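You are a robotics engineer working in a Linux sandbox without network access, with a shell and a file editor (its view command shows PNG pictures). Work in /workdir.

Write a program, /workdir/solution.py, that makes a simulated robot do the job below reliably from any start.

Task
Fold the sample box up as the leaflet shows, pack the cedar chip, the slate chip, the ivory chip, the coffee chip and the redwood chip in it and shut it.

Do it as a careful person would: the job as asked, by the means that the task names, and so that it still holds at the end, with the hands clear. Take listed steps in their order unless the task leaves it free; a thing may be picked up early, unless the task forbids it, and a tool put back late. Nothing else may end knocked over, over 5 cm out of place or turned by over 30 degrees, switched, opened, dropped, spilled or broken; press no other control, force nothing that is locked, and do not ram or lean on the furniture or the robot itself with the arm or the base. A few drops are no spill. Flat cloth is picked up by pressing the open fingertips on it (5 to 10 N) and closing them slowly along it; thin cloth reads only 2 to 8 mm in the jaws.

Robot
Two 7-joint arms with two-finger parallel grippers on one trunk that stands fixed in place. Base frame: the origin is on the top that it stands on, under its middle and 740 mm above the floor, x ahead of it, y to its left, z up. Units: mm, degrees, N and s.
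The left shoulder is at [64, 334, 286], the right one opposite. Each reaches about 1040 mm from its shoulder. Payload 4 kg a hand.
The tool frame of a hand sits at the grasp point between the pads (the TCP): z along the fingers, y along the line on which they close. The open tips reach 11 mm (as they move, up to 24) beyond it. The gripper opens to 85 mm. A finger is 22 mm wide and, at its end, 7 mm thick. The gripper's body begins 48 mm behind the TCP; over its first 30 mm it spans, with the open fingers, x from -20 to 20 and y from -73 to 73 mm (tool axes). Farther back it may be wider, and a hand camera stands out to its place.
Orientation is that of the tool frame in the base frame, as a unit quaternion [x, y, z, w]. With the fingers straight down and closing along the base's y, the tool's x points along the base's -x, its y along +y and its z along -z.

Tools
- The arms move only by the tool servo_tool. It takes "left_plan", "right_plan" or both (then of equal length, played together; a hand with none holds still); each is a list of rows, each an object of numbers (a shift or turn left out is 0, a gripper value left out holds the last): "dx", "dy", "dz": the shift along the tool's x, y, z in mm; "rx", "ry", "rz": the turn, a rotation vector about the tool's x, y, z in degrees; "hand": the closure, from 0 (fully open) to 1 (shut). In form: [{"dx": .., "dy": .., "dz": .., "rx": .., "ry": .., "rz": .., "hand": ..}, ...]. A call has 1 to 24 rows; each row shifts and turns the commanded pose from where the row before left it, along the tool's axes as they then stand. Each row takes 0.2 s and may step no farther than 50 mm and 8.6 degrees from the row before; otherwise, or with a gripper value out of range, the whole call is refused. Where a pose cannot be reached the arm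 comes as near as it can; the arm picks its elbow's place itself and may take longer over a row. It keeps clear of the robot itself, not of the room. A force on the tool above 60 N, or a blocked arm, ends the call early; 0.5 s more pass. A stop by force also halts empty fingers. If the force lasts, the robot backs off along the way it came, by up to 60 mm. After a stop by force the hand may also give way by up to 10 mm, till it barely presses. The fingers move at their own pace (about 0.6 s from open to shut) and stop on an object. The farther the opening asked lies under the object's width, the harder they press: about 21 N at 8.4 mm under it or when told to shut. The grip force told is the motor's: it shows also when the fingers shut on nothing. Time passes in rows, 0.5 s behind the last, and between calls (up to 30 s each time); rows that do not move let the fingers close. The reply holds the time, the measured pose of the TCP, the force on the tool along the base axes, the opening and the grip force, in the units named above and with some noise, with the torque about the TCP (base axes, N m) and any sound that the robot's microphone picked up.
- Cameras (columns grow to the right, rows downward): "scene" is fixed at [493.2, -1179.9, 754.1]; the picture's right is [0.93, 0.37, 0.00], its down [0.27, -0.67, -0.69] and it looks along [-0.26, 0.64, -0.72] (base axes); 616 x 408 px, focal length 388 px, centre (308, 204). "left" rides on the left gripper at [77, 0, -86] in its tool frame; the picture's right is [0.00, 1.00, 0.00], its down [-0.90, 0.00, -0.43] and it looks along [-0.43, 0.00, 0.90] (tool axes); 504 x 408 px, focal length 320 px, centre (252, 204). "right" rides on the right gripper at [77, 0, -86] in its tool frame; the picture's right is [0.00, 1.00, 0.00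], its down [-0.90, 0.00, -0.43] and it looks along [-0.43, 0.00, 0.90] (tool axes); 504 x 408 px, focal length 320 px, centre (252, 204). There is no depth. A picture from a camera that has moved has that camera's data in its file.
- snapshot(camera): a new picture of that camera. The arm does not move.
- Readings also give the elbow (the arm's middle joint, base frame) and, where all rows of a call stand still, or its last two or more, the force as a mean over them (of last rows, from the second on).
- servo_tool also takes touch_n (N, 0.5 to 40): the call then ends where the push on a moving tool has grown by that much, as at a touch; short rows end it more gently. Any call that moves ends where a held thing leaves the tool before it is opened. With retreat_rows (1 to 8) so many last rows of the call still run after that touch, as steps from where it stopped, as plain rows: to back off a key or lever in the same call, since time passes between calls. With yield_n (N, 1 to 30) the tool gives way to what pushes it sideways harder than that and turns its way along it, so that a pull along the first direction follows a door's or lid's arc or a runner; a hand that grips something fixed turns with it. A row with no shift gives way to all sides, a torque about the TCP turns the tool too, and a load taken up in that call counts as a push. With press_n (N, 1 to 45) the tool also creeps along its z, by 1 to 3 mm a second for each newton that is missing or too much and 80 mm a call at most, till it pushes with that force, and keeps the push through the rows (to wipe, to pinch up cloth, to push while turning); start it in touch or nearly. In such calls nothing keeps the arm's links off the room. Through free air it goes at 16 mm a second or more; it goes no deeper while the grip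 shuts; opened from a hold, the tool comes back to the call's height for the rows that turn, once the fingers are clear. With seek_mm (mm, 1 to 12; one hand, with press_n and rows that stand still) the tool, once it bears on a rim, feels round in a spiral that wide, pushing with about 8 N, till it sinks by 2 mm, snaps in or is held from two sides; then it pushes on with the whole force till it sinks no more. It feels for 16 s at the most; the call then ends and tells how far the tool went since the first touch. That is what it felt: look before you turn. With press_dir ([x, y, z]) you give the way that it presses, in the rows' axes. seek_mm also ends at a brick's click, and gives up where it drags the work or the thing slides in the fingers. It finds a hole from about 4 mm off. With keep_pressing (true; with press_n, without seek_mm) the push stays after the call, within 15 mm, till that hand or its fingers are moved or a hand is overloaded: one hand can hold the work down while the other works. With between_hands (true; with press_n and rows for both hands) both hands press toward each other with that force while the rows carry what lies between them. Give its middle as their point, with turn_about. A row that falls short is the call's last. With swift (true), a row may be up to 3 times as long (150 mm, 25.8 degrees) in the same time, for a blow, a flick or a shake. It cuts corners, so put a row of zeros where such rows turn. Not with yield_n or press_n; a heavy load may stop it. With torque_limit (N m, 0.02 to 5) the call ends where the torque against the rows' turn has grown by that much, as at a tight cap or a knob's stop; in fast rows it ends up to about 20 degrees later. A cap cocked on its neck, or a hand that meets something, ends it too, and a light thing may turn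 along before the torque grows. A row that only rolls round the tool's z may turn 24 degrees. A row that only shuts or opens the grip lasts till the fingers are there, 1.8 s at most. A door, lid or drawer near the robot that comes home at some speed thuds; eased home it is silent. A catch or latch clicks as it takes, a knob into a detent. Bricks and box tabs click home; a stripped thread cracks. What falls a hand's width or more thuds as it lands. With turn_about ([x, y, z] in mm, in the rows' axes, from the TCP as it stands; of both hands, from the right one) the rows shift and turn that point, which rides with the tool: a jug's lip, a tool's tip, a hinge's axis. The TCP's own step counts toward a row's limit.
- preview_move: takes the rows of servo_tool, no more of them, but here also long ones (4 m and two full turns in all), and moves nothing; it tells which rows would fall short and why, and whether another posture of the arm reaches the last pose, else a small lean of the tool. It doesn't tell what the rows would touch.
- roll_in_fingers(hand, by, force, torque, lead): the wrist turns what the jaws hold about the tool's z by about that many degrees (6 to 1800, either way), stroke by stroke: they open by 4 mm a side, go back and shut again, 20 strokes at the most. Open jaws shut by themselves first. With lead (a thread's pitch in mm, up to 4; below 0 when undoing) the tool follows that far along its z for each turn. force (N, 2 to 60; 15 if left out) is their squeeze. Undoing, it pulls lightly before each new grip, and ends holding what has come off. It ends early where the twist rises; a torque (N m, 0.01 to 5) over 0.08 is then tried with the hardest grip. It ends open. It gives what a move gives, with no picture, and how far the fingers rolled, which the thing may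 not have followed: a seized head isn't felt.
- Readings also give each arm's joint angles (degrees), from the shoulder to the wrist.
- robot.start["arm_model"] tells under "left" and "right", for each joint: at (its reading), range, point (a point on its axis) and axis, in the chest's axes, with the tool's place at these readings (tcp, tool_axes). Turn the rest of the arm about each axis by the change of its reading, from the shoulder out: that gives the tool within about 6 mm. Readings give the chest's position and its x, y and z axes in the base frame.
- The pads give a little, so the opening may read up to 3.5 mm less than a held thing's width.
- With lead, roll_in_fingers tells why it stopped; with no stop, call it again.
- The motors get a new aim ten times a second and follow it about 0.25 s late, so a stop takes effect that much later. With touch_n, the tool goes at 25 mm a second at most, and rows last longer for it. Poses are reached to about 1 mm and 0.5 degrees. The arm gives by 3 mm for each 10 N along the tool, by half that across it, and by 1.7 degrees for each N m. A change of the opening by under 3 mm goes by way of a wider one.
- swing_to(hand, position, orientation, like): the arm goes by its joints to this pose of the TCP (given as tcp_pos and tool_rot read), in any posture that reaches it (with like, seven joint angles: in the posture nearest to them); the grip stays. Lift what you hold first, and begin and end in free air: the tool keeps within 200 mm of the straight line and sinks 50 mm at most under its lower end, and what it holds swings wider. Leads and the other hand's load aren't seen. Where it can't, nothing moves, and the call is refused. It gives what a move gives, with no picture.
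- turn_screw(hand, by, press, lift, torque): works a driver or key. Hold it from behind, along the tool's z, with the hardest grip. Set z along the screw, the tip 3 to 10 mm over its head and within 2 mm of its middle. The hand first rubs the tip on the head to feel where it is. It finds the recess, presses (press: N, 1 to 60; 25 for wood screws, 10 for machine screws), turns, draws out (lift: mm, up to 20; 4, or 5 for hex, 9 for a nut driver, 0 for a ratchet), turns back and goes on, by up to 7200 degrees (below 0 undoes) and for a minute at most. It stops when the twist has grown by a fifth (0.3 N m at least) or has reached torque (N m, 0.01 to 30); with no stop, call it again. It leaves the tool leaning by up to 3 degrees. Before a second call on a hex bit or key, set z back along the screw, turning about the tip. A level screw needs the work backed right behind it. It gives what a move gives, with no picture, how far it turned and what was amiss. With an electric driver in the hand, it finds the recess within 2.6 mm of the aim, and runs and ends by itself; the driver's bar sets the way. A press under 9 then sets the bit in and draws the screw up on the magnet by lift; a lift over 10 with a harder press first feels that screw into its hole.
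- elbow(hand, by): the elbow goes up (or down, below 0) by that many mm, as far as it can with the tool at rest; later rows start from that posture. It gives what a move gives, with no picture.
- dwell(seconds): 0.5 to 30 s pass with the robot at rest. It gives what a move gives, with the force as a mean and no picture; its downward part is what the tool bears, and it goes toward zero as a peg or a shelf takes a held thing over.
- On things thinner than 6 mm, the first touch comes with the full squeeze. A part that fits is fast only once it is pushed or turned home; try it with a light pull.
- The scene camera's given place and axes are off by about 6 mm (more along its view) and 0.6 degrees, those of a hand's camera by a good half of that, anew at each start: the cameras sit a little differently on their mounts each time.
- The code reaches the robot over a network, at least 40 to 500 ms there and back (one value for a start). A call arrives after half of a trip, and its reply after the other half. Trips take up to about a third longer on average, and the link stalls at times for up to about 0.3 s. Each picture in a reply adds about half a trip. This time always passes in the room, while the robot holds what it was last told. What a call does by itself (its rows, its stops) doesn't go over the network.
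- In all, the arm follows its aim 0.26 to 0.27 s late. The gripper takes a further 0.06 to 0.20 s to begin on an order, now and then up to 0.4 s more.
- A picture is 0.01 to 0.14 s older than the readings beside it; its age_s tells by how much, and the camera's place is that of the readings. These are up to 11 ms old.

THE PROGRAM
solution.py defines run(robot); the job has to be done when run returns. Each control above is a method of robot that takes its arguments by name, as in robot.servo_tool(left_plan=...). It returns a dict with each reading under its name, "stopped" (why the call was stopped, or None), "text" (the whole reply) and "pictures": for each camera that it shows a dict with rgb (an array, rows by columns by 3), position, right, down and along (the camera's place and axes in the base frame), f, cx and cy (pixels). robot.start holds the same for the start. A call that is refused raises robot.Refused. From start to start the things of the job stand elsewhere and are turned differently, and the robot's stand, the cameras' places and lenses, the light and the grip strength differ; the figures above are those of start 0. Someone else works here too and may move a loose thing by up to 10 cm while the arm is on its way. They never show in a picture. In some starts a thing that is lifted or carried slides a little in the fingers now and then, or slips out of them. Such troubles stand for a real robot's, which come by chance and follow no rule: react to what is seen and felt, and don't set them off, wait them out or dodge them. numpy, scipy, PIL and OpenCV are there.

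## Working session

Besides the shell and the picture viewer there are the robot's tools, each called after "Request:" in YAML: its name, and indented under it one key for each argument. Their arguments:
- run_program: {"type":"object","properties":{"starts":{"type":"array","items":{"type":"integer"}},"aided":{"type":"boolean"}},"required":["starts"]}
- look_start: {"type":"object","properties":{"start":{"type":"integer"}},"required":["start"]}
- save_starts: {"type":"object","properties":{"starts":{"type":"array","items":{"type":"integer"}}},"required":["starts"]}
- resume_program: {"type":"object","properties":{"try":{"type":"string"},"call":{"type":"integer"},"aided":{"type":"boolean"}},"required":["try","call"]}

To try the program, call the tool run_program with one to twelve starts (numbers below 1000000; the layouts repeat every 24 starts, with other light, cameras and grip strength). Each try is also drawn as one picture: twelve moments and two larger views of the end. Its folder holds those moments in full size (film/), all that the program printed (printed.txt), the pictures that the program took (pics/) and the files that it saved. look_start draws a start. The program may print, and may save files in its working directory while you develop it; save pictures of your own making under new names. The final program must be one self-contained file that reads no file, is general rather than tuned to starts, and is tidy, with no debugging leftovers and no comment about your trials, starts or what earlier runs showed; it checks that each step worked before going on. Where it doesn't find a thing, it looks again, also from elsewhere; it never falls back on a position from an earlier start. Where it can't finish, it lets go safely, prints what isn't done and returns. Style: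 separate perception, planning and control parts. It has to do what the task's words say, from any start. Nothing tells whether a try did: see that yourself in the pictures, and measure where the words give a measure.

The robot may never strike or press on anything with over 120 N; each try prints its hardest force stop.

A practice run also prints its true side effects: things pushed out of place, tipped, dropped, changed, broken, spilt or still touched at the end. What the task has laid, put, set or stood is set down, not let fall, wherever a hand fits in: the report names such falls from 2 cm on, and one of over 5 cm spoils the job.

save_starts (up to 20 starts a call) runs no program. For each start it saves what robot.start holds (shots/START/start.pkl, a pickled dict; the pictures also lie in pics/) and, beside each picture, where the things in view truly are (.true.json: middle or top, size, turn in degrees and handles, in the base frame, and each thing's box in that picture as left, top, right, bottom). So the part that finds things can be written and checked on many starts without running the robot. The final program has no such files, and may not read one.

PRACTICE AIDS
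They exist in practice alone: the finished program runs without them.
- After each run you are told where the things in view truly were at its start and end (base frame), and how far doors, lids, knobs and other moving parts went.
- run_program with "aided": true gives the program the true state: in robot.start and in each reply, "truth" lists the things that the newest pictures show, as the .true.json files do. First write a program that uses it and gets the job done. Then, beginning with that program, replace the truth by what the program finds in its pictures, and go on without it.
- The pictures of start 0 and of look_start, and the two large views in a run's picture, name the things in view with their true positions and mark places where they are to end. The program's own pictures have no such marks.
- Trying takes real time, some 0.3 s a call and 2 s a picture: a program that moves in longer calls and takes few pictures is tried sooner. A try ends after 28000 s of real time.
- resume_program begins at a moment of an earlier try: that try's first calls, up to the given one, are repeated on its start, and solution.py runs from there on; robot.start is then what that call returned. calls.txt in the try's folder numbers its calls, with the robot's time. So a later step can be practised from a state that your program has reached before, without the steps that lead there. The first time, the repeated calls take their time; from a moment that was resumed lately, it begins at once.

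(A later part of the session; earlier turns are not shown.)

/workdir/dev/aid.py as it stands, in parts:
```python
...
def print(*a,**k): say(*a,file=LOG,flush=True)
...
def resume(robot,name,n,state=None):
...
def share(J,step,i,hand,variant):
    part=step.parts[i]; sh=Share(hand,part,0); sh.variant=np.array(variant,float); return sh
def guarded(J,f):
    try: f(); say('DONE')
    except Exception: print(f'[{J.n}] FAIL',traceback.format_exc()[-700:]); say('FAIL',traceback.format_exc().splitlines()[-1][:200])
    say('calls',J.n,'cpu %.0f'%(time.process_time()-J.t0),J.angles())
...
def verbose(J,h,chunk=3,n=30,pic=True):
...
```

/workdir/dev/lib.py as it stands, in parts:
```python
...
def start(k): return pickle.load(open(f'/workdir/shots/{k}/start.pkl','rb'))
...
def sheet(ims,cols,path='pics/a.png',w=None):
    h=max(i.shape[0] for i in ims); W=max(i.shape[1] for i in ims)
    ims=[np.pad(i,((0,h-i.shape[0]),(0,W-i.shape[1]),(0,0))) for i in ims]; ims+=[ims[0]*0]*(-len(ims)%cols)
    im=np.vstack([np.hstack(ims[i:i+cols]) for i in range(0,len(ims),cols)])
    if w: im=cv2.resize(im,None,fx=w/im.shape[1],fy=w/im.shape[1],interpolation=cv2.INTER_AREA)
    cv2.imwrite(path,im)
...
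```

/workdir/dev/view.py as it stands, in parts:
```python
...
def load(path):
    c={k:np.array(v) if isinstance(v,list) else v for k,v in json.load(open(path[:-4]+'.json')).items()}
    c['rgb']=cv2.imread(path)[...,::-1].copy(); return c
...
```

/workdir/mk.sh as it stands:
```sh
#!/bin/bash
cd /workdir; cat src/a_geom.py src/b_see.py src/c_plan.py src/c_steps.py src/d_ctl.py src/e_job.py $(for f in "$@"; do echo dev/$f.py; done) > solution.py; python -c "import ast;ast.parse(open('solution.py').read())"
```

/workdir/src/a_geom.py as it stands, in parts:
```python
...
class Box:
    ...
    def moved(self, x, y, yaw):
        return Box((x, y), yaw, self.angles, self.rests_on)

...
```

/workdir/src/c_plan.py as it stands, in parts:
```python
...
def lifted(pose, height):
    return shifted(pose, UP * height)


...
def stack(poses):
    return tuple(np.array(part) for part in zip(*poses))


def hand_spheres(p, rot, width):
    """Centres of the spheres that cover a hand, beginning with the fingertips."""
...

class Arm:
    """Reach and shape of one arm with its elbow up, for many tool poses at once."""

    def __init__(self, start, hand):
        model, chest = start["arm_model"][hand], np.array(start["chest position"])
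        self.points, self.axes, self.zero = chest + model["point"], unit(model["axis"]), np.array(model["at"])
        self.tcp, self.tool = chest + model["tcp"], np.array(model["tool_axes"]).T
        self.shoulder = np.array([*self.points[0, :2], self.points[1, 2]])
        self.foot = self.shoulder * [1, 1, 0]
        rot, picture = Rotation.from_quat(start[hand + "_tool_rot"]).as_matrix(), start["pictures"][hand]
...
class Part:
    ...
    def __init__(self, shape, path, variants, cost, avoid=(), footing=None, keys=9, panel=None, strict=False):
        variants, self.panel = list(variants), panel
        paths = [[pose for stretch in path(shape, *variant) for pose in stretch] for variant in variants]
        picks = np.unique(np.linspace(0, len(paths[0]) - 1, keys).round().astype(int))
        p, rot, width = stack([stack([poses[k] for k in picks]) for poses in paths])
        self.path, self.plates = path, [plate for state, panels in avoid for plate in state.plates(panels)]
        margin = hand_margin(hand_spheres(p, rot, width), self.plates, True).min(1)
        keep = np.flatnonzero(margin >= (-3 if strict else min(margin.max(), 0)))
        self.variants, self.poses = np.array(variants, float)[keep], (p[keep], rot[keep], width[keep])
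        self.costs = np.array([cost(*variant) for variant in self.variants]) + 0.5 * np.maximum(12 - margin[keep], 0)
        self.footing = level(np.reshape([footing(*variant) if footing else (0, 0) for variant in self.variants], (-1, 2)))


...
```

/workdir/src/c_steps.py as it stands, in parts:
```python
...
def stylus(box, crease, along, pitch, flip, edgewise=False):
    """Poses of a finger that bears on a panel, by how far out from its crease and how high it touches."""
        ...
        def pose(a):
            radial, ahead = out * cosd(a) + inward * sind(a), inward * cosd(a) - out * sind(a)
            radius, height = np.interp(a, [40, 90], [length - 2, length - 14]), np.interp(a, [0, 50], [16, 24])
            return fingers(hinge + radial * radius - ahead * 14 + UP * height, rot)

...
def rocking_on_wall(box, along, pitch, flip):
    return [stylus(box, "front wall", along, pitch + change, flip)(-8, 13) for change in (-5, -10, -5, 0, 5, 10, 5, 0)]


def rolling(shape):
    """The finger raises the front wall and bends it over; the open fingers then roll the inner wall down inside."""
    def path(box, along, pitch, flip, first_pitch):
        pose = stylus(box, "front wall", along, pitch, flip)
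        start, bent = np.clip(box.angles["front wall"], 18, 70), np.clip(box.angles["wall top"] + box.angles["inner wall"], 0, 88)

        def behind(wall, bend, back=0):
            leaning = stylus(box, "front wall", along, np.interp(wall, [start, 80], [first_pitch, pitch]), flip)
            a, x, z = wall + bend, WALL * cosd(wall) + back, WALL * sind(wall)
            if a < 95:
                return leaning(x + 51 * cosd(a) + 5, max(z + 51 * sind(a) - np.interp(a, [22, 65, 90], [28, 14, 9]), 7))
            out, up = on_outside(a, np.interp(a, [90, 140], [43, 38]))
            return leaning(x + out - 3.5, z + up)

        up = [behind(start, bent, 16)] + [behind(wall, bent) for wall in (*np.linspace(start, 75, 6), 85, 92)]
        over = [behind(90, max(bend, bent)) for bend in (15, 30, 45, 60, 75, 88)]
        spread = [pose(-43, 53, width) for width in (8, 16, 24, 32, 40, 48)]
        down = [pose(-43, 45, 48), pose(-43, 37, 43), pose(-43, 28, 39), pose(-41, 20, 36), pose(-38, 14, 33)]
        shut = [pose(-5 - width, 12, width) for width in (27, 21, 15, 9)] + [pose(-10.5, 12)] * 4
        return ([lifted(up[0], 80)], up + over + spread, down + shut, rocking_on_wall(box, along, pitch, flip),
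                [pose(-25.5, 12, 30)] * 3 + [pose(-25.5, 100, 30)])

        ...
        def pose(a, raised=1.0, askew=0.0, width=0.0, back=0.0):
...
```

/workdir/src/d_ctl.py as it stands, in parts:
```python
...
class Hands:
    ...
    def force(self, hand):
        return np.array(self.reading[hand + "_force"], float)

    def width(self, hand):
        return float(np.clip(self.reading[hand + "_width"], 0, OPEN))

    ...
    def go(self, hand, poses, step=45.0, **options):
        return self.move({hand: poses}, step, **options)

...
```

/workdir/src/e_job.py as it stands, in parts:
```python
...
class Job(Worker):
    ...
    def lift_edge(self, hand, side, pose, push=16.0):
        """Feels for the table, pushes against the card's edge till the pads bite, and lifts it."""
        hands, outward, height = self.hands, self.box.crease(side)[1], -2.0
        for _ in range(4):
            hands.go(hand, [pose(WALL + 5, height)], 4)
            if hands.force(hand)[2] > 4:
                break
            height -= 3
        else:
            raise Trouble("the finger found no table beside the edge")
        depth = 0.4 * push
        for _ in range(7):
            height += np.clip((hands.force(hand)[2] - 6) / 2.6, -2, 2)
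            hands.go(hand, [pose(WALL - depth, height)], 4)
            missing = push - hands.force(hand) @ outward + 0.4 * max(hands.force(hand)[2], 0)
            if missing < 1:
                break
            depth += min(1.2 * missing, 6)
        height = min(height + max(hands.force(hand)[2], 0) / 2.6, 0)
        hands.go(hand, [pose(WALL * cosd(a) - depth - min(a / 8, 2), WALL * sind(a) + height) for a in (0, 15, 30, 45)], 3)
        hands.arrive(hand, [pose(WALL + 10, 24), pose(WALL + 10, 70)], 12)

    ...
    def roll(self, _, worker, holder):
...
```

```bash
cd /workdir && cat src/b_see.py
```

```text
# ======================================================================================
# Perception
# ======================================================================================

BRIGHT, WARM, GREEN = range(3)
CARD_TINT = np.array([-0.25, 1.0, 0.0])
CHANNEL_GAIN = np.array([1.0, 1.6, 1.6])


def sampled(image, uv):
    """The image, interpolated at pixel positions of any shape."""
    flat = (uv.reshape(-1, 2) - 0.5).astype(np.float32)
    padded = np.resize(flat, (-(-max(len(flat), 1) // 256), 256, 2))
    values = cv2.remap(image, padded, None, cv2.INTER_LINEAR, borderMode=cv2.BORDER_REPLICATE)
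    return values.reshape(padded.shape[0] * 256, -1)[:len(flat)].reshape(uv.shape[:-1] + image.shape[2:])


class View:
    """One picture as brightness, warmth and greenness, with its camera and the robot as it then stood."""

    def __init__(self, camera, picture, robot_body, mounts):
        red, green, blue = np.log(cv2.GaussianBlur(picture["rgb"].astype(np.float32), (0, 0), 0.7) + 6).transpose(2, 0, 1)
        self.colours = np.dstack([green, red - blue, 2 * green - red - blue])
        self.camera, self.mounts, self.body = camera, mounts, robot_body
        self.focal, self.centre = picture["f"], np.array([picture["cx"], picture["cy"]])
        self.given = np.array(picture["position"]), unit([picture[k] for k in ("right", "down", "along")]).T
        self.free = self._free_of_robot()

    def place(self, mount=None):
        """Position and axes of the camera, corrected by how it sits on its mount."""
        mount = self.mounts[self.camera] if mount is None else mount
        position, axes = self.given
        return position + axes @ mount[:3], axes @ Rotation.from_rotvec(mount[3:], degrees=True).as_matrix()

    def project(self, points, mount=None):
        position, axes = self.place(mount)
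        seen = (points - position) @ axes
        depth = np.maximum(seen[..., 2], 1.0)
        return self.centre + self.focal * seen[..., :2] / depth[..., None], depth

    def rays(self, uv):
        """Directions through the pixels, scaled to a depth of one."""
        return level((uv - self.centre) / self.focal, 1.0) @ self.place()[1].T

    def _free_of_robot(self):
        """For every fourth pixel, the depth up to which the robot hides nothing."""
        height, width = self.colours.shape[:2]
        rays = self.rays(np.dstack(np.meshgrid(np.arange(2, width, 4.0), np.arange(2, height, 4.0))))
        centres, radii = self.body[0] - self.place()[0], self.body[1]
        apart = np.linalg.norm(centres, axis=1) > radii + 5
        along = unit(rays) @ centres[apart].T
        hit = (along > 0) & (dot(centres, centres)[apart] - along ** 2 < (radii[apart] + 3) ** 2)
        return np.where(hit, along, 1e4).min(-1) / np.linalg.norm(rays, axis=-1)

    def shows(self, points, border=4, robot=True):
        """Which points lie in the picture and are not behind the robot."""
        uv, depth = self.project(points)
        height, width = self.colours.shape[:2]
        inside = (depth > 30) & (uv > border).all(-1) & (uv < [width - border, height - border]).all(-1)
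        cell = np.clip(uv // 4, 0, np.array(self.free.shape[::-1]) - 1).astype(int)
        return inside & (depth < self.free[cell[..., 1], cell[..., 0]] + 15) if robot else inside

    def colour(self, points):
        return sampled(self.colours, self.project(points)[0])


def search(views, fields, inner, outer, spots, clear, yaws=range(0, 360, 6), count=1):
    """The places and yaws at which a shape stands out best, with the share of its outline that shows.

    `inner` and `outer` are pairs of points astride the outline; a view's field falls by `clear` across it.
    """
    def best_of(spots, yaw):
        placed = level(spots)[:, None, None] + np.array([inner, outer]) @ turn(UP, yaw).T
        steps, seen = 0.0, 0.0
        for view, field in zip(views, fields):
            values, both = sampled(field, view.project(placed)[0]), view.shows(placed).all(1)
            steps, seen = steps + np.clip((values[:, 0] - values[:, 1]) / clear, -1, 1) * both, seen + both
        scores = (steps / np.maximum(seen, 1)).mean(1)
        return scores.max(), *spots[scores.argmax()], yaw

    spots = spots[np.any([view.shows(level(spots), 0, robot=False) for view in views], 0)]
    rough, found = [best_of(spots, yaw) for yaw in yaws], []
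    while rough and len(found) < count:
        _, x, y, yaw = max(rough)
        near = lattice((x - 28, y - 28), (x + 28, y + 28), 4).reshape(-1, 2)
        found.append(max(best_of(near, yaw + change) for change in range(-7, 8)))
        rough = [guess for guess in rough if abs(wrap(guess[3] - yaw)) > 20]
    return sorted(found, reverse=True)


# ---- the blank -----------------------------------------------------------------------

RIMS = {panel: rim(NET[panel][3], 8.0) for panel in NET}


def cardness(view):
    return cv2.GaussianBlur(view.colours[..., WARM] - 1.2 * np.maximum(view.colours[..., GREEN] - 0.15, 0), (0, 0), 1.5)


def find_blank(views):
    """The flat blank, as the outline that is warmer inside than outside, and the share of it that shows."""
    points, normals = (np.concatenate(part) for part in zip(*(rim(NET[panel][3], 36.0) for panel in NET)))
    free = ~on_blank(points + normals * 14)
    inner, outer = (level(points[free] + normals[free] * reach, CARD) for reach in (-16, 16))
    spots = lattice((-700, -1100), (1000, 1100), 28).reshape(-1, 2)
    guesses = search(views, [cardness(view) for view in views], inner, outer, spots, 0.15, count=4)
    fits = [fit_box(Box((x, y), yaw), views) for _, x, y, yaw in guesses]
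    shares = [agreement(box, views, 5.0)[0] * min(guess[0] / 0.6, 1) for box, guess in zip(fits, guesses)]
    return fits[np.argmax(shares)], max(shares)


def first_hits(box, position, rays):
    """Depth and panel number of the first panel that each ray meets; no panel gives -1."""
    depths = []
    for panel in NET:
        rot, shift = box.placement(panel)
        start, way = (position - shift) @ rot, rays @ rot
        depth = (CARD / 2 - start[2]) / np.where(abs(way[:, 2]) < 1e-6, 1e-6, way[:, 2])
        depths.append(np.where((depth > 0) & covers(panel, start[:2] + depth[:, None] * way[:, :2], 0.5), depth, np.inf))
    depths = np.array(depths)
    return depths.min(0), np.where(np.isfinite(depths.min(0)), depths.argmin(0), -1)


class Edges:
    """The card's edges that a view should show, and the colour steps found across them."""

    def __init__(self, box, view):
        position = view.place()[0]
        flat, panels, normals, uvs, depths, faces = [], [], [], [], [], []
        for number, (panel, (points, outward)) in enumerate(RIMS.items()):
            (low, depth), (high, _) = (view.project(box.point(level(points, z), panel)) for z in (0, CARD))
            along = view.project(box.point(level(points + outward[:, ::-1] * [1, -1]), panel))[0] - low
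            normal = unit(along[:, ::-1] * [1, -1])
            normal *= np.sign(dot(normal, view.project(box.point(level(points + outward), panel))[0] - low))[:, None]
            upper = dot(high - low, normal) > 0
            flat.append(level(points) + np.outer(upper, UP * CARD))
            uvs.append(np.where(upper[:, None], high, low))
            panels.append(np.full(len(points), number)), normals.append(normal), depths.append(depth)
            faces.append(box.placement(panel)[0][:, 2])
        flat, panels, normals, uvs, depths = map(np.concatenate, (flat, panels, normals, uvs, depths))
        self.flat, self.panels, self.view = flat, panels, view
        keep, outer, faces = view.shows(self.points(box), 7), np.ones(len(flat), bool), np.array(faces)
        for pixels in (2.0, 4.5):
            depth, behind = first_hits(box, position, view.rays(uvs + normals * pixels))
            alike = abs(dot(faces[behind], faces[panels])) > 0.9
            keep &= (behind < 0) | ((depth > depths - 8) & ~(alike & (depth < depths + 20)))
            outer &= behind < 0
        self.flat, self.panels, self.outer = flat[keep], panels[keep], outer[keep]
        self.uv, self.normals, self.pixel = uvs[keep], normals[keep], depths[keep] / view.focal

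    def points(self, box):
        rots, shifts = (np.array(part) for part in zip(*map(box.placement, NET)))
        return np.einsum("nij,nj->ni", rots[self.panels], self.flat) + shifts[self.panels]

    def steps(self, offsets):
        """How clearly (1 is a clear edge) the picture steps at these pixel offsets from each edge."""
        at = self.uv[:, None] + offsets[..., None] * self.normals[:, None]
        step = sampled(self.view.colours, at - self.normals[:, None]) - sampled(self.view.colours, at + self.normals[:, None])
        return np.where(self.outer[:, None], step @ CARD_TINT / 0.16, np.linalg.norm(step, axis=-1) / 0.25)

    def evidence(self, slack=2.0):
        """For each edge point, from -0.5 where the picture shows no edge to 0.5 where it does."""
        offsets = np.outer(0.6 + slack / self.pixel, np.linspace(-1, 1, 5))
        return np.clip(self.steps(offsets).max(1, initial=0), 0, 1) - 0.5

    def matches(self, reach):
        """Pixel offset of the likeliest step within `reach` mm of each edge, and its weight."""
        span = 1.5 + reach / self.pixel
        grid = np.linspace(-1, 1, 21)
        steps = self.steps(np.outer(span, grid))
        peak = np.clip((np.tanh(steps / 1.5) * (1 - 0.35 * grid ** 2)).argmax(1), 1, 19)
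        before, top, after = (steps[np.arange(len(peak)), peak + k] for k in (-1, 0, 1))
        fine = np.clip(0.5 * (after - before) / np.maximum(2 * top - before - after, 1e-3), -1, 1)
        weight = np.clip(top, 0, 1) ** 2 * (top > 0.3) * np.where(self.outer, 1.0, 0.15)
        return span * (grid[peak] + 0.1 * fine), weight


def fit_box(box, views, creases=(), cameras=(), reaches=(12, 8, 5, 3, 2, 1.5)):
    """The box's place and the named creases' angles that fit the pictures best.

    The mounts of the named cameras are fitted along, in place.
    """
    mounts = views[0].mounts
    spread = np.r_[30, 30, 10, [25] * len(creases), [v for camera in cameras for v in MOUNT_PLAY[camera]]]
    prior = np.r_[box.origin[:2], box.yaw, [box.angles[name] for name in creases], np.zeros(6 * len(cameras))]
    state = np.concatenate([prior[:3 + len(creases)], *(mounts[camera] for camera in cameras)])

    def box_of(state):
        return Box(state[:2], state[2], box.angles | dict(zip(creases, state[3:])), box.rests_on)

    for reach in reaches:
        now = box_of(state)
        nudged = [box_of(state + 0.01 * row) for row in np.eye(len(state))[:3 + len(creases)]]
        normal, pull = np.diag(spread ** -2.0), (prior - state) / spread ** 2
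        for view in views:
            edges = Edges(now, view)
            offset, weight = edges.matches(reach)
            slopes = np.zeros((len(offset), len(state)))
            for k, moved in enumerate(nudged):
                slopes[:, k] = dot(view.project(edges.points(moved))[0] - edges.uv, edges.normals) / 0.01
            for k in range(6 * (view.camera in cameras)):
                uv = view.project(edges.points(now), mounts[view.camera] + 0.01 * np.eye(6)[k])[0]
                slopes[:, 3 + len(creases) + 6 * cameras.index(view.camera) + k] = dot(uv - edges.uv, edges.normals) / 0.01
            weight = weight / (1 + (offset / (0.7 + 0.5 * reach / edges.pixel)) ** 2) / (1 + edges.pixel ** -2)
            normal, pull = normal + slopes.T @ (slopes * weight[:, None]), pull + slopes.T @ (offset * weight)
        state = state + np.linalg.solve(normal, pull)
        for camera, mount in zip(cameras, state[3 + len(creases):].reshape(-1, 6)):
            mounts[camera] = mount
    return box_of(state)


MOUNT_PLAY = {"scene": [6, 6, 10, 0.6, 0.6, 0.6], "left": [3, 3, 5, 0.35, 0.35, 0.35], "right": [3, 3, 5, 0.35, 0.35, 0.35]}


def agreement(box, views, slack=2.0):
    """The share of the box's expected outline that the pictures show, and how many points that rests on."""
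    found = np.concatenate([edges.evidence(slack)[edges.outer] for edges in (Edges(box, view) for view in views)])
    return (found.mean() + 0.5 if len(found) else 0.0), len(found)


# ---- the room ------------------------------------------------------------------------

LEAFLET_SIZE, LEAFLET_LEAN, LEAFLET_DEPTH = (420.0, 305.0), 30.0, 193.0
CLUTTER_HEIGHT = 160.0


def table_colour(views, box):
    """The colour of the table next to the flat blank, in views of one camera."""
    flat = lattice((-220, -250), (220, 400), 10).reshape(-1, 2)
    ring = box.point(level(flat[on_blank(flat, 60) & ~on_blank(flat, 25)]))
    colours = np.concatenate([view.colour(ring)[view.shows(ring)] for view in views])
    if not len(colours):
        raise Trouble("the table round the blank does not show")
    colours = colours[::len(colours) // 400 + 1]
    alike = np.linalg.norm((colours[:, None] - colours) * [0.25, 1, 1], axis=-1) < 0.05
    return np.median(colours[alike[alike.sum(1).argmax()]], 0)


def like_table(colours, table):
    off = colours - table
    return (off[..., BRIGHT] > -0.7) & (abs(off[..., WARM] - 0.02) < 0.1) & (abs(off[..., GREEN]) < 0.08)


class Leaflet:
    """The leaning sheet; its frame has the origin amid its bottom edge and Y to its back."""

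    def __init__(self, place, yaw):
        self.origin, self.axes = level(np.asarray(place, float)), turn(UP, yaw)

    @staticmethod
    def sheet(flat):
        return flat[:, :1] * [1, 0, 0] + flat[:, 1:] * [0, sind(LEAFLET_LEAN), cosd(LEAFLET_LEAN)]

    def corners(self):
        width, height = LEAFLET_SIZE
        wedge = [(0, 0), (height * sind(LEAFLET_LEAN), height * cosd(LEAFLET_LEAN)), (LEAFLET_DEPTH, 0)]
        return np.array([(x, y, z) for x in (-width / 2, width / 2) for y, z in wedge]) @ self.axes.T + self.origin

    def hides(self, view, points):
        if view.project(self.corners())[1].min() < 30:
            return np.zeros(points.shape[:-1], bool)
        hull = ConvexHull(view.project(self.corners())[0]).equations
        return (view.project(points)[0] @ hull[:, :2].T + hull[:, 2] < 9).all(-1)


def find_leaflet(views, tables, near):
    """The leaflet, as the sheet that is whiter than the table, and how much of its outline shows."""
    width, height = LEAFLET_SIZE
    points, normals = rim([(-width / 2, 0), (width / 2, 0), (width / 2, height), (-width / 2, height)], 36.0)
    fields = []
    for view, table in zip(views, tables):
        off = cv2.GaussianBlur(view.colours, (0, 0), 1.0) - table
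        pale = -(off[..., WARM] + off[..., GREEN])
        white = np.clip((pale - 0.03) / 0.06, 0, 1) * np.clip((0.34 - pale) / 0.08, 0, 1) * (off[..., BRIGHT] > -0.5)
        fields.append(cv2.GaussianBlur(cv2.morphologyEx(white, cv2.MORPH_CLOSE, np.ones((7, 7))), (0, 0), 1.5))
    inner, outer = (Leaflet.sheet(points + normals * reach) for reach in (-18, 18))
    spots = lattice(near[:2] - 700, near[:2] + 700, 28).reshape(-1, 2)
    score, x, y, yaw = search(views, fields, inner, outer, spots, 0.7)[0]
    return Leaflet((x, y), yaw), score


class Table:
    """The table's top: for four directions at right angles, how far out it reaches."""

    def __init__(self, yaw, reaches):
        self.yaw, self.reaches = yaw, np.array(reaches, float)
        self.normals = np.array([heading(yaw + 90 * k)[:2] for k in range(4)])

    def depth(self, points):
        """How far inside the table's outline the points lie."""
        return (self.reaches - points[..., :2] @ self.normals.T).min(-1)


def find_table(views, tables, box, leaflet, feet):
    """The nearest straight lines at which the table's colour ends, round the things that stand on it."""
    cell, half = 6.0, 150
    standing = np.array([*feet, *box.point([[0, 0, 0], [0, 130, 0]])]) - box.origin
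    ground = level(lattice(box.origin[:2] - half * cell, box.origin[:2] + half * cell, cell))
    hidden = on_blank(box.local(ground)[..., :2], 25)
    plans = []
    for view, table in zip(views, tables):
        colours = cv2.GaussianBlur(view.colour(ground), (0, 0), 0.8)
        seen = view.shows(ground) & ~hidden & ~leaflet.hides(view, ground)
        plans.append(np.dstack([colours, np.where(seen, 1 + like_table(colours, table), 0)]).astype(np.float32))

    def lines(yaw):
        """For each distance from the blank in that direction, the length of edge less that of plain table."""
        steps, inside = 0.0, 0.0
        for plan in plans:
            turned = cv2.warpAffine(plan, cv2.getRotationMatrix2D((half, half), -yaw, 1), plan.shape[:2],
                                    flags=cv2.INTER_NEAREST)
            inner, outer = turned[half - 2:-4], turned[half + 2:]
            counts = (inner[..., 3] == 2) & (outer[..., 3] > 0)
            step = np.linalg.norm(inner[..., :3] - outer[..., :3], axis=-1)
            steps, inside = steps + np.clip(step / 0.12, 0, 1) * counts, inside + counts
        return cell * ((steps - 0.55 * inside) / np.maximum(inside, 1)).sum(1), (inside > 0).sum(1)

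    def edge(yaw):
        score, plain = lines(yaw)
        least = max((standing @ heading(yaw)).max() + 45, ((leaflet.corners() - box.origin) @ heading(yaw)).max() - 20)
        score[:int(least / cell)] = 0
        if score.max() < 45:
            return 0.0, max(cell * max(np.flatnonzero(plain > 10), default=0), least)
        first = np.flatnonzero(score >= max(0.4 * score.max(), 45))[0]
        band = np.maximum(score[first:first + 5] - 0.4 * score[first:first + 5].max(), 0)
        return score[first:first + 5].max(), cell * (first + band @ np.arange(len(band)) / band.sum())

    yaw = max(np.arange(0, 90, 1.0), key=lambda yaw: sum(edge(yaw + 90 * k)[0] for k in range(4)))
    return Table(yaw, [edge(yaw + 90 * k)[1] + box.origin @ heading(yaw + 90 * k) for k in range(4)])


def find_clutter(views, tables, table, known):
    """Points over the table that no view shows empty, other than those over the `known` blocks."""
    ground = level(lattice((-700, -1300), (1100, 1300), 10))
    bare = table.depth(ground) < 15
    for middle, axes, half in known:
        bare |= (abs((ground - middle) @ axes)[..., :2] < half[:2] + 15).all(-1)

    def seen_through(points):
        return np.any([view.shows(points) & like_table(view.colour(points), colour) for view, colour in zip(views, tables)], 0)

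    layers = [ground[ndimage.binary_opening(~bare & ~seen_through(ground), np.ones((5, 5)))]]
    for _ in range(int(CLUTTER_HEIGHT // 20)):
        above = layers[-1] + UP * 20
        layers.append(above[~seen_through(above)] if len(above) else above)
    return np.concatenate(layers)


# ---- the chips -----------------------------------------------------------------------

def chip_edges(view, centres, yaw, reach):
    """For chips at these centres, the colour step across each side's top and bottom edge (chip, side, top or bottom)."""
    axes = turn(UP, yaw)
    normals = np.array([axes[:, 0], axes[:, 1], -axes[:, 0], -axes[:, 1]])
    halves = np.tile(CHIP[:2], 2) / 2
    spread = np.linspace(-0.8, 0.8, 5)[:, None] * np.roll(halves[:, None] * normals, 1, 0)[:, None]
    edges = (halves[:, None] * normals)[:, None, None] + spread[:, None] + np.outer(FLIPS, UP * CHIP[2] / 2)[:, None]
    inner, outer = (view.colour(centres[:, None, None, None] + edges + sign * reach * normals[:, None, None]) for sign in (-1, 1))
    steps = np.linalg.norm(inner - outer, axis=-1)
    steps[:, :, 1] *= ((view.place()[0] - centres) @ normals.T > halves)[..., None]
    return steps


def chip_shown(view, centres):
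    return view.shows(centres[:, None] + 45 * np.array([heading(azimuth) for azimuth in range(0, 360, 45)])).all(1)


def fit_chip(views, chip, reach=12.0, twist=12.0):
    """The chip near this guess that fits the pictures best, and how clear its faintest side is (1 is clear)."""
    views = [view for view in views if chip_shown(view, chip.centre[None])[0]]
    if not views:
        return chip, 0.0
    for span, step, turns in ((reach, 3.0, np.arange(-twist, twist + 1, 6)), (3.0, 0.75, np.arange(-4.5, 5, 1.5))):
        centres = chip.centre + level(lattice((-span, -span), (span, span), step).reshape(-1, 2))
        scores = np.array([sum(np.tanh(chip_edges(view, centres, chip.yaw + change, step + 0.5) / 0.3).mean((1, 3)) @ [1, 0.7]
                               for view in views) for change in turns])
        change, centre = np.unravel_index(scores.argmax(), scores.shape)
        chip = Chip(centres[centre], chip.yaw + turns[change])
    sides = [np.clip(chip_edges(view, chip.centre[None], chip.yaw, 2.5)[0].max(1) / 0.16, 0, 1).mean(1) for view in views]
    return chip, np.mean(sides, 0).min()


def lies_free(views, backgrounds, chip):
    """The share of background beside the chip, on the side with least of it."""
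    points, normals = rim(CHIP[:2] / 2 * [(-1, -1), (1, -1), (1, 1), (-1, 1)], 8.0)
    beside = chip.centre + np.array([level(points + 11 * normals, z * CHIP[2] / 2) for z in FLIPS]) @ chip.axes.T
    free = [backgrounds[view](beside).any(0) for view in views if chip_shown(view, chip.centre[None])[0]]
    return min(np.mean(free, 0)[normals @ side > 0.5].mean() for side in ((1, 0), (0, 1), (-1, 0), (0, -1))) if free else 0.0


def find_chips(backgrounds, centres):
    """(Clearness, chip) for the chips near these centres, clearest first.

    For each view, `backgrounds` tells which of the points round a chip look as they should.
    """
    guesses = []
    for view, background in backgrounds.items():
        seen = centres[chip_shown(view, centres)]
        ring = seen[:, None] + 56 * np.array([heading(azimuth) for azimuth in range(0, 360, 20)]) - UP * CHIP[2] / 2
        disc = view.colour(seen[:, None] + level(lattice((-30, -30), (30, 30), 15).reshape(-1, 2), CHIP[2] / 2))
        seen = seen[(background(ring).mean(1) > 0.55) & (np.linalg.norm(disc.std(1), axis=-1) > 0.05)]
        for yaw in range(0, 180, 12) if len(seen) else ():
            sides = np.clip(chip_edges(view, seen, yaw, 5.0).max(2) / 0.2, 0, 1).mean(2)
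            guesses += [(score, *centre, yaw) for score, centre in zip(sides.min(1) + sides.mean(1), seen) if score > 1.2]
    guesses, found = np.array(sorted(guesses, reverse=True)).reshape(-1, 5), []
    while len(guesses) and len(found) < 12:
        near = [view for view in backgrounds if view.project(guesses[0, 1:4])[1] < 750]
        chip, clearness = fit_chip(near, Chip(guesses[0, 1:4], guesses[0, 4]), 18.0, 18.0)
        if all(np.linalg.norm(chip.centre - known.centre) > 40 for _, known in found):
            found.append((clearness * (0.6 + 0.4 * lies_free(near, backgrounds, chip)), chip))
        guesses = guesses[np.linalg.norm(guesses[:, 1:4] - guesses[0, 1:4], axis=1) > 42]
    return sorted(found, key=lambda entry: -entry[0])


def chips_on_table(views, tables, table, leaflet):
    centres = level(lattice((-700, -1300), (1100, 1300), 7).reshape(-1, 2), CHIP[2] / 2)
    backgrounds = {view: lambda points, view=view, colour=colour: like_table(view.colour(points), colour) & ~leaflet.hides(view, points)
                   for view, colour in zip(views, tables)}
    return find_chips(backgrounds, centres[table.depth(centres) > 0])
```

```bash
cd /workdir && python - <<'P'
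import re
def sub(f,a,b,n=1):
    t=open(f).read(); assert t.count(a)>=1,(f,a); open(f,'w').write(t.replace(a,b) if n==0 else t.replace(a,b,n))
# keys by farthest point
sub('src/c_plan.py','''        picks = np.unique(np.linspace(0, len(paths[0]) - 1, keys).round().astype(int))
''','''        picks = key_poses(paths[0], keys)
''')
sub('src/c_plan.py','''class Arm:
''','''def key_poses(poses, count):
    """Indices of the path's ends and of those of its poses that differ most."""
    shapes = hand_spheres(*stack(poses))
    apart, picks = np.linalg.norm(shapes[:, None] - shapes, axis=-1).max(-1), {0, len(poses) - 1}
    while len(picks) < min(count, len(poses)):
        picks.add(int(np.where(np.isin(range(len(poses)), list(picks)), -1, apart[list(picks)].min(0)).argmax()))
    return sorted(picks)


class Arm:
''')
sub('src/c_steps.py','''    return [stylus(box, "front wall", along, pitch + change, flip)(-8, 13) for change in (-5, -10, -5, 0, 5, 10, 5, 0)]
''','''    changes = 3.5 * np.array([1, 2, 3, 4, 4, 3, 2, 1, 0])
    return [stylus(box, "front wall", along, pitch + change, flip)(-8, 10) for change in (*-changes, *changes)]
''')
sub('src/c_steps.py','''shut = [pose(-5 - width, 12, width) for width in (27, 21, 15, 9)] + [pose(-10.5, 12)] * 4''','''shut = [pose(-5 - width, 8, width) for width in (27, 21, 15, 9)] + [pose(-10.5, 8)] * 4''')
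sub('src/e_job.py','''        for _ in range(4):
            if self.hands.width(hand) > 11:
                self.hands.go(hand, rocking)
        return 5 < self.hands.width(hand) < 13
''','''        raised = 0.0
        for _ in range(10):
            if self.hands.width(hand) > 11:
                self.hands.go(hand, [lifted(pose, raised) for pose in rocking])
                raised = np.clip(raised + self.hands.force(hand)[2] / 4, -3, 6)
        return 7.5 < self.hands.width(hand) < 13
''')
P
cat > dev/t1.py <<'P'
def run(robot):
    if robot.start['right_tcp_pos'][1]<-450: J=resume(robot,'086_start19',255); a,b=('right',[0,-20,1,0]),('left',[0,68,0,42,1])
    else: J=resume(robot,'086_start14',270); a,b=('left',[25,0,-1,0]),('right',[25,68,200,24,1])
    st=rolling(J.box.moved(0,0,0)); verbose(J,a[0],chunk=24)
    guarded(J,lambda:J.roll('x',share(J,st,0,*a),share(J,st,1,*b)))
P
./mk.sh aid t1
```

```text
(no output)
```

Request:
resume_program:
  try: "086_start19"
  call: 255
  aided: true

```text
start 19: the program ran to its end; ended at 683 s after 24 calls; force stops 0; side effects: none; picture: runs/089_start19/film.png
truly, at the start (base frame, mm): sample box middle [254.0, -521.0, 2.0], turned -175.0 degrees; cedar chip middle [336.0, -250.0, 10.0], turned 133.0 degrees; sample box inside top [254.0, -523.0, 3.0], turned -175.0 degrees; slate chip middle [414.0, -157.0, 10.0], turned 1.0 degrees; ivory chip middle [133.0, -109.0, 10.0], turned -110.0 degrees; coffee chip middle [274.0, -149.0, 10.0], turned -157.0 degrees; redwood chip middle [122.0, -242.0, 10.0], turned 107.0 degrees; sample box left side middle [389.0, -510.0, 2.0], turned to 0.0 degrees (shut 90.0, open 0.0); sample box left back ear middle [398.0, -620.0, 2.0], turned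 to 0.0 degrees (shut 90.0, open 0.0); sample box left front ear middle [380.0, -398.0, 2.0], turned to -0.0 degrees (shut 90.0, open 0.0); sample box left lid wing middle [397.0, -729.0, 2.0], turned to 0.0 degrees (shut 90.0, open 0.0); green t-shirt middle [242.0, 54.0, 41.0], its own corners (two of the hem, then the upper outer ends) [[378.0, 10.0, 2.0], [242.0, 35.0, 1.0], [328.0, 131.0, 3.0], [312.0, -25.0, 1.0]], the middle of its top edge [102.0, 63.0, 9.0], 13% lying open; sample box back wall middle [263.0, -631.0, 2.0], turned to -0.0 degrees (shut 90.0, open 0.0); sample box front wall middle [245.0, -411.0, 2.0], turned to -0.0 degrees (shut 90.0, open 0.0); sample box lid middle [272.0, -737.0, 2.0], turned to 0.0 degrees (shut 90.0, open 0.0); sample box wall top middle [243.0, -383.0, 2.0], turned to -0.0 degrees (shut 90.0, open 0.0)
truly, at the end (base frame, mm): sample box middle [291.0, -579.0, 2.0], turned -55.0 degrees; cedar chip middle [336.0, -250.0, 10.0], turned 133.0 degrees; sample box inside top [292.0, -578.0, 3.0], turned -55.0 degrees; slate chip middle [414.0, -157.0, 10.0], turned 1.0 degrees; ivory chip middle [133.0, -109.0, 10.0], turned -110.0 degrees; coffee chip middle [274.0, -149.0, 10.0], turned -157.0 degrees; redwood chip middle [122.0, -242.0, 10.0], turned 107.0 degrees; sample box back wall middle [382.0, -516.0, 2.0], turned to 0.0 degrees (shut 90.0, open 0.0); sample box wall top middle [222.0, -627.0, 50.0], turned to 79.2 degrees (shut 90.0, open 0.0); sample box inner wall middle [225.0, -625.0, 27.0], turned to 99.8 degrees (shut 90.0, open 0.0); sample box front wall middle [219.0, -629.0, 26.0], turned to 89.5 degrees (shut 90.0, open 0.0); sample box left back ear middle [314.0, -420.0, 25.0], turned to -13.8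 degrees (shut 90.0, open 0.0); sample box left side middle [227.0, -487.0, 26.0], turned to 89.5 degrees (shut 90.0, open 0.0); sample box right side middle [354.0, -671.0, 26.0], turned to 90.2 degrees (shut 90.0, open 0.0); sample box right back ear middle [449.0, -623.0, 26.0], turned to -32.7 degrees (shut 90.0, open 0.0); sample box lid middle [469.0, -457.0, 2.0], turned to -0.0 degrees (shut 90.0, open 0.0)
truly, parts that move: sample box left side turns from 90 (shut) to 0 (open) degrees: 0 at the start, 0 to 90.1 on the way, 89.5 at the end; sample box left back ear turns from 90 (shut) to 0 (open) degrees: 0 at the start, -13.9 to 0 on the way, -13.8 at the end; sample box left front ear turns from 90 (shut) to 0 (open) degrees: -0 at the start, -0 to 90 on the way, 89.6 at the end; sample box left lid wing turns from 90 (shut) to 0 (open) degrees: 0 at the start, 0 to 0 on the way, 0 at the end; sample box back wall turns from 90 (shut) to 0 (open) degrees: -0 at the start, -0 to 0.4 on the way, 0 at the end; sample box front wall turns from 90 (shut) to 0 (open) degrees: -0 at the start, -0 to 89.9 on the way, 89.5 at the end; sample box lid turns from 90 (shut) to 0 (open) degrees: 0 at the start, -0.4 to 0 on the way, -0 at the end; sample box wall top turns from 90 (shut) to 0 (open) degrees: -0 at the start, -0 to 97.7 on the way, 79.2 at the end
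DONE
calls 279 cpu 2 fw90 wt79 iw100 rs90 rfe90 rbe-33 ls90 lfe90 lbe-14
```

Request:
resume_program:
  try: "086_start14"
  call: 270
  aided: true

```text
start 14: the program ran to its end; ended at 710 s after 24 calls; force stops 0; side effects: none; picture: runs/090_start14/film.png
truly, at the start (base frame, mm): sample box middle [506.0, -317.0, 2.0], turned -127.0 degrees; cedar chip middle [345.0, -90.0, 10.0], turned -42.0 degrees; sample box inside top [507.0, -318.0, 3.0], turned -127.0 degrees; slate chip middle [134.0, -145.0, 10.0], turned 45.0 degrees; ivory chip middle [385.0, 70.0, 10.0], turned 132.0 degrees; coffee chip middle [491.0, -56.0, 10.0], turned 165.0 degrees; redwood chip middle [259.0, -35.0, 10.0], turned 159.0 degrees; sample box left front ear middle [496.0, -141.0, 2.0], turned to 0.0 degrees (shut 90.0, open 0.0); sample box right back ear middle [514.0, -491.0, 2.0], turned to 0.0 degrees (shut 90.0, open 0.0); sample box right side middle [425.0, -425.0, 2.0], turned to -0.0 degrees (shut 90.0, open 0.0); sample box back wall middle [595.0, -383.0, 2.0], turned to -0.0 degrees (shut 90.0, open 0.0); leaflet middle [281.0, -500.0, 133.0], turned 149.0 degrees; sample box left side middle [587.0, -208.0, 2.0], turned to -0.0 degrees (shut 90.0, open 0.0); sample box right lid wing middle [607.0, -548.0, 2.0], turned to 0.0 degrees (shut 90.0, open 0.0); sample box lid middle [679.0, -446.0, 2.0], turned to 0.0 degrees (shut 90.0, open 0.0); sample box right front ear middle [335.0, -358.0, 2.0], turned to 0.0 degrees (shut 90.0, open 0.0)
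truly, at the end (base frame, mm): sample box middle [472.0, -277.0, 2.0], turned -128.0 degrees; cedar chip middle [345.0, -90.0, 10.0], turned -42.0 degrees; sample box inside top [473.0, -278.0, 3.0], turned -128.0 degrees; slate chip middle [134.0, -145.0, 10.0], turned 45.0 degrees; ivory chip middle [385.0, 70.0, 10.0], turned 132.0 degrees; coffee chip middle [491.0, -56.0, 10.0], turned 165.0 degrees; redwood chip middle [259.0, -35.0, 10.0], turned 159.0 degrees; sample box wall top middle [406.0, -226.0, 50.0], turned to 76.7 degrees (shut 90.0, open 0.0); sample box inner wall middle [409.0, -228.0, 28.0], turned to 102.2 degrees (shut 90.0, open 0.0); sample box back wall middle [559.0, -345.0, 2.0], turned to 0.1 degrees (shut 90.0, open 0.0); sample box front wall middle [403.0, -224.0, 26.0], turned to 89.6 degrees (shut 90.0, open 0.0); sample box right back ear middle [483.0, -439.0, 26.0], turned to -22.5 degrees (shut 90.0, open 0.0); sample box right side middle [404.0, -365.0, 26.0], turned to 90.3 degrees (shut 90.0, open 0.0); sample box left back ear middle [632.0, -249.0, 26.0], turned to -19.2 degrees (shut 90.0, open 0.0); sample box lid middle [643.0, -410.0, 2.0], turned to -0.1 degrees (shut 90.0, open 0.0); sample box left side middle [540.0, -189.0, 26.0], turned to 90.2 degrees (shut 90.0, open 0.0)
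truly, parts that move: sample box left front ear turns from 90 (shut) to 0 (open) degrees: 0 at the start, 0 to 90.3 on the way, 89.6 at the end; sample box right back ear turns from 90 (shut) to 0 (open) degrees: 0 at the start, -22.5 to 0 on the way, -22.5 at the end; sample box right side turns from 90 (shut) to 0 (open) degrees: -0 at the start, -0 to 90.3 on the way, 90.3 at the end; sample box back wall turns from 90 (shut) to 0 (open) degrees: -0 at the start, -0.1 to 0.2 on the way, 0.1 at the end; sample box left side turns from 90 (shut) to 0 (open) degrees: -0 at the start, -0 to 90.2 on the way, 90.2 at the end; sample box right lid wing turns from 90 (shut) to 0 (open) degrees: 0 at the start, 0 to 0 on the way, 0 at the end; sample box lid turns from 90 (shut) to 0 (open) degrees: 0 at the start, -0.2 to 0.1 on the way, -0.1 at the end; sample box right front ear turns from 90 (shut) to 0 (open) degrees: 0 at the start, 0 to 90.3 on the way, 89.6 at the end
DONE
calls 294 cpu 2 fw90 wt77 iw102 rs90 rfe90 rbe-22 ls89 lfe90 lbe-19
```

```bash
cd /workdir; for d in runs/089* runs/090*; do echo $d; cat $d/log.txt | cut -c1-150; done
```

```text
runs/089_start19
[255] roll x ('r', [0, -20, 1, 0]) ('l', [0, 68, 0, 42, 1])
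   [262] [  1.6 -71.8  58. ] w48.5 [-1.5  0.9  3.5] fw86 wt80 iw10 rs90 rfe89 rbe-
   [264] [  1.9 -70.5  36.3] w39.2 [-1.1 -5.2  9.4] fw88 wt98 iw22 rs90 rfe90 rbe-
   [266] [  3.2 -74.9  16.4] w28.0 [ 1.2 -3.7  7. ] fw90 wt98 iw54 rs90 rfe90 rbe-
   [268] [  3.1 -78.2  16.1] w21.4 [1.1 4.3 7.7] fw89 wt89 iw73 rs90 rfe90 rbe-
   [270] [  3.  -79.2  16. ] w20.1 [-1.1  0.7  8.9] fw89 wt86 iw78 rs90 rfe90 rbe-
   [272] [  3.1 -79.3  16. ] w20.1 [ 0.8 -0.2  9.9] fw89 wt85 iw79 rs90 rfe90 rbe-
   [274] [  1.7 -84.6  14.8] w9.5 [-0.1 -0.5  3.1] fw90 wt78 iw102 rs90 rfe90 rbe
   [276] [  1.4 -83.4 102.2] w30.3 [ 0.2 -0.3 -0.6] fw90 wt79 iw100 rs90 rfe90 rbe
    -> F 25 11 | fw90 wt79 iw100 rs90 rfe90 rbe-33 ls90 lfe90 lbe-14
runs/090_start14
[270] roll x ('l', [25, 0, -1, 0]) ('r', [25, 68, 200, 24, 1])
   [277] [ 25.  -71.   56.8] w48.4 [0.  1.8 3.5] fw87 wt76 iw10 rs88 rfe89 rbe-
   [279] [ 24.7 -67.5  35.1] w39.1 [ 0.5 -3.2  8.2] fw88 wt98 iw19 rs90 rfe90 rbe-
  [280] STOP stopped in row 3 (left hand): the held thing left the tool; the commanded pose is now the measured one [[60.6, 64.4, 2.5, 48.1, -2.3, 66.
   [281] [ 24.8 -71.7  14.4] w27.7 [ 0.8  0.1 -0.8] fw89 wt97 iw54 rs90 rfe90 rbe-
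   [283] [ 25.  -75.5  14.8] w20.4 [0.6 8.6 2.3] fw89 wt89 iw73 rs90 rfe90 rbe-
   [285] [ 25.  -75.8  14.8] w20.0 [-0.5  5.1  5.4] fw89 wt88 iw75 rs90 rfe90 rbe-
   [287] [ 24.9 -75.9  14.8] w20.0 [-0.9  5.1  5.8] fw89 wt88 iw76 rs90 rfe90 rbe-
   [289] [ 24.9 -81.8  15.8] w9.3 [-2.4  2.6  5.8] fw90 wt71 iw109 rs90 rfe90 rbe
   [291] [ 25.6 -82.5 100. ] w30.1 [-0.2  0.5  0.3] fw90 wt76 iw102 rs90 rfe90 rbe
    -> F 9 26 | fw90 wt77 iw102 rs90 rfe90 rbe-22 ls89 lfe90 lbe-19
```

```bash
cd /workdir; python - <<'P'
exec(open('dev/lib.py').read())
ims=[cv2.cvtColor(start(k)['pictures']['scene']['rgb'],cv2.COLOR_RGB2BGR) for k in (0,4,17,14,9,22)]
sheet(ims,2)
R=pickle.load(open('dev/rooms.pkl','rb'))
for k in range(24): print(k,R[k]['table'][0],np.array(R[k]['table'][1]).round(),np.array(R[k]['leaf'][0]).round(),round(R[k]['leaf'][1]),np.array(R[k]['box'][0][:2]).round(),round(R[k]['box'][1]))
P
```

```text
0 88.0 [371. 206. 928. 485.] [  53. -659.] 87 [ 281. -527.] -162
1 0.0 [ 448.  375.  217. 1036.] [  27. -696.] 71 [ 275. -756.] 161
2 0.0 [457. 375. 221. 925.] [   9. -623.] 86 [ 285. -547.] -179
3 0.0 [464. 375. 219. 930.] [  69. -690.] 85 [ 289. -526.] -165
4 0.0 [ 640. 1012.   47.  375.] [381. 645.] -82 [141. 637.] 155
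5 0.0 [415. 385. 268. 867.] [ -21. -523.] 79 [ 239. -503.] 173
6 89.0 [423. 226. 841. 467.] [  -4. -365.] 91 [ 204. -469.] 179
7 1.0 [397. 394. 290. 876.] [ -55. -419.] 79 [ 201. -491.] 180
8 1.0 [397. 384. 275. 886.] [ -34. -581.] 88 [ 198. -501.] -177
9 0.0 [458. 375. 263. 930.] [  43. -659.] 90 [ 271. -547.] 163
10 1.0 [392. 387. 296. 878.] [ -53. -545.] 90 [ 207. -497.] -169
11 1.0 [392. 374. 283. 883.] [ -37. -413.] 88 [ 159. -533.] 162
12 0.0 [402. 375. 273. 873.] [ -23. -523.] 80 [ 233. -523.] 157
13 0.0 [466. 456. 209. 834.] [  10. -520.] 91 [ 278. -432.] -169
14 45.0 [392. 306. 282. 976.] [ 338. -433.] 145 [ 506. -317.] -127
15 0.0 [ 458.  375.  232. 1020.] [  -6. -617.] 83 [ 158. -625.] -172
16 0.0 [463. 375. 214. 930.] [  56. -632.] 89 [ 304. -552.] -169
17 89.0 [828.  71. 374. 625.] [387. 465.] -99 [171. 545.] 33
18 0.0 [ 451.  375.  222. 1032.] [  22. -699.] 73 [ 318. -671.] 179
19 1.0 [445. 374. 289. 941.] [  22. -657.] 76 [ 254. -521.] -175
20 1.0 [469. 374. 219. 919.] [  37. -603.] 90 [ 261. -619.] 175
21 89.0 [431. 256. 893. 403.] [  -4. -481.] 96 [ 236. -461.] -177
22 46.0 [393. 297. 286. 970.] [ 357. -489.] 136 [ 581. -249.] -167
23 0.0 [409. 375. 257. 883.] [ -35. -576.] 81 [ 165. -532.] -146
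```

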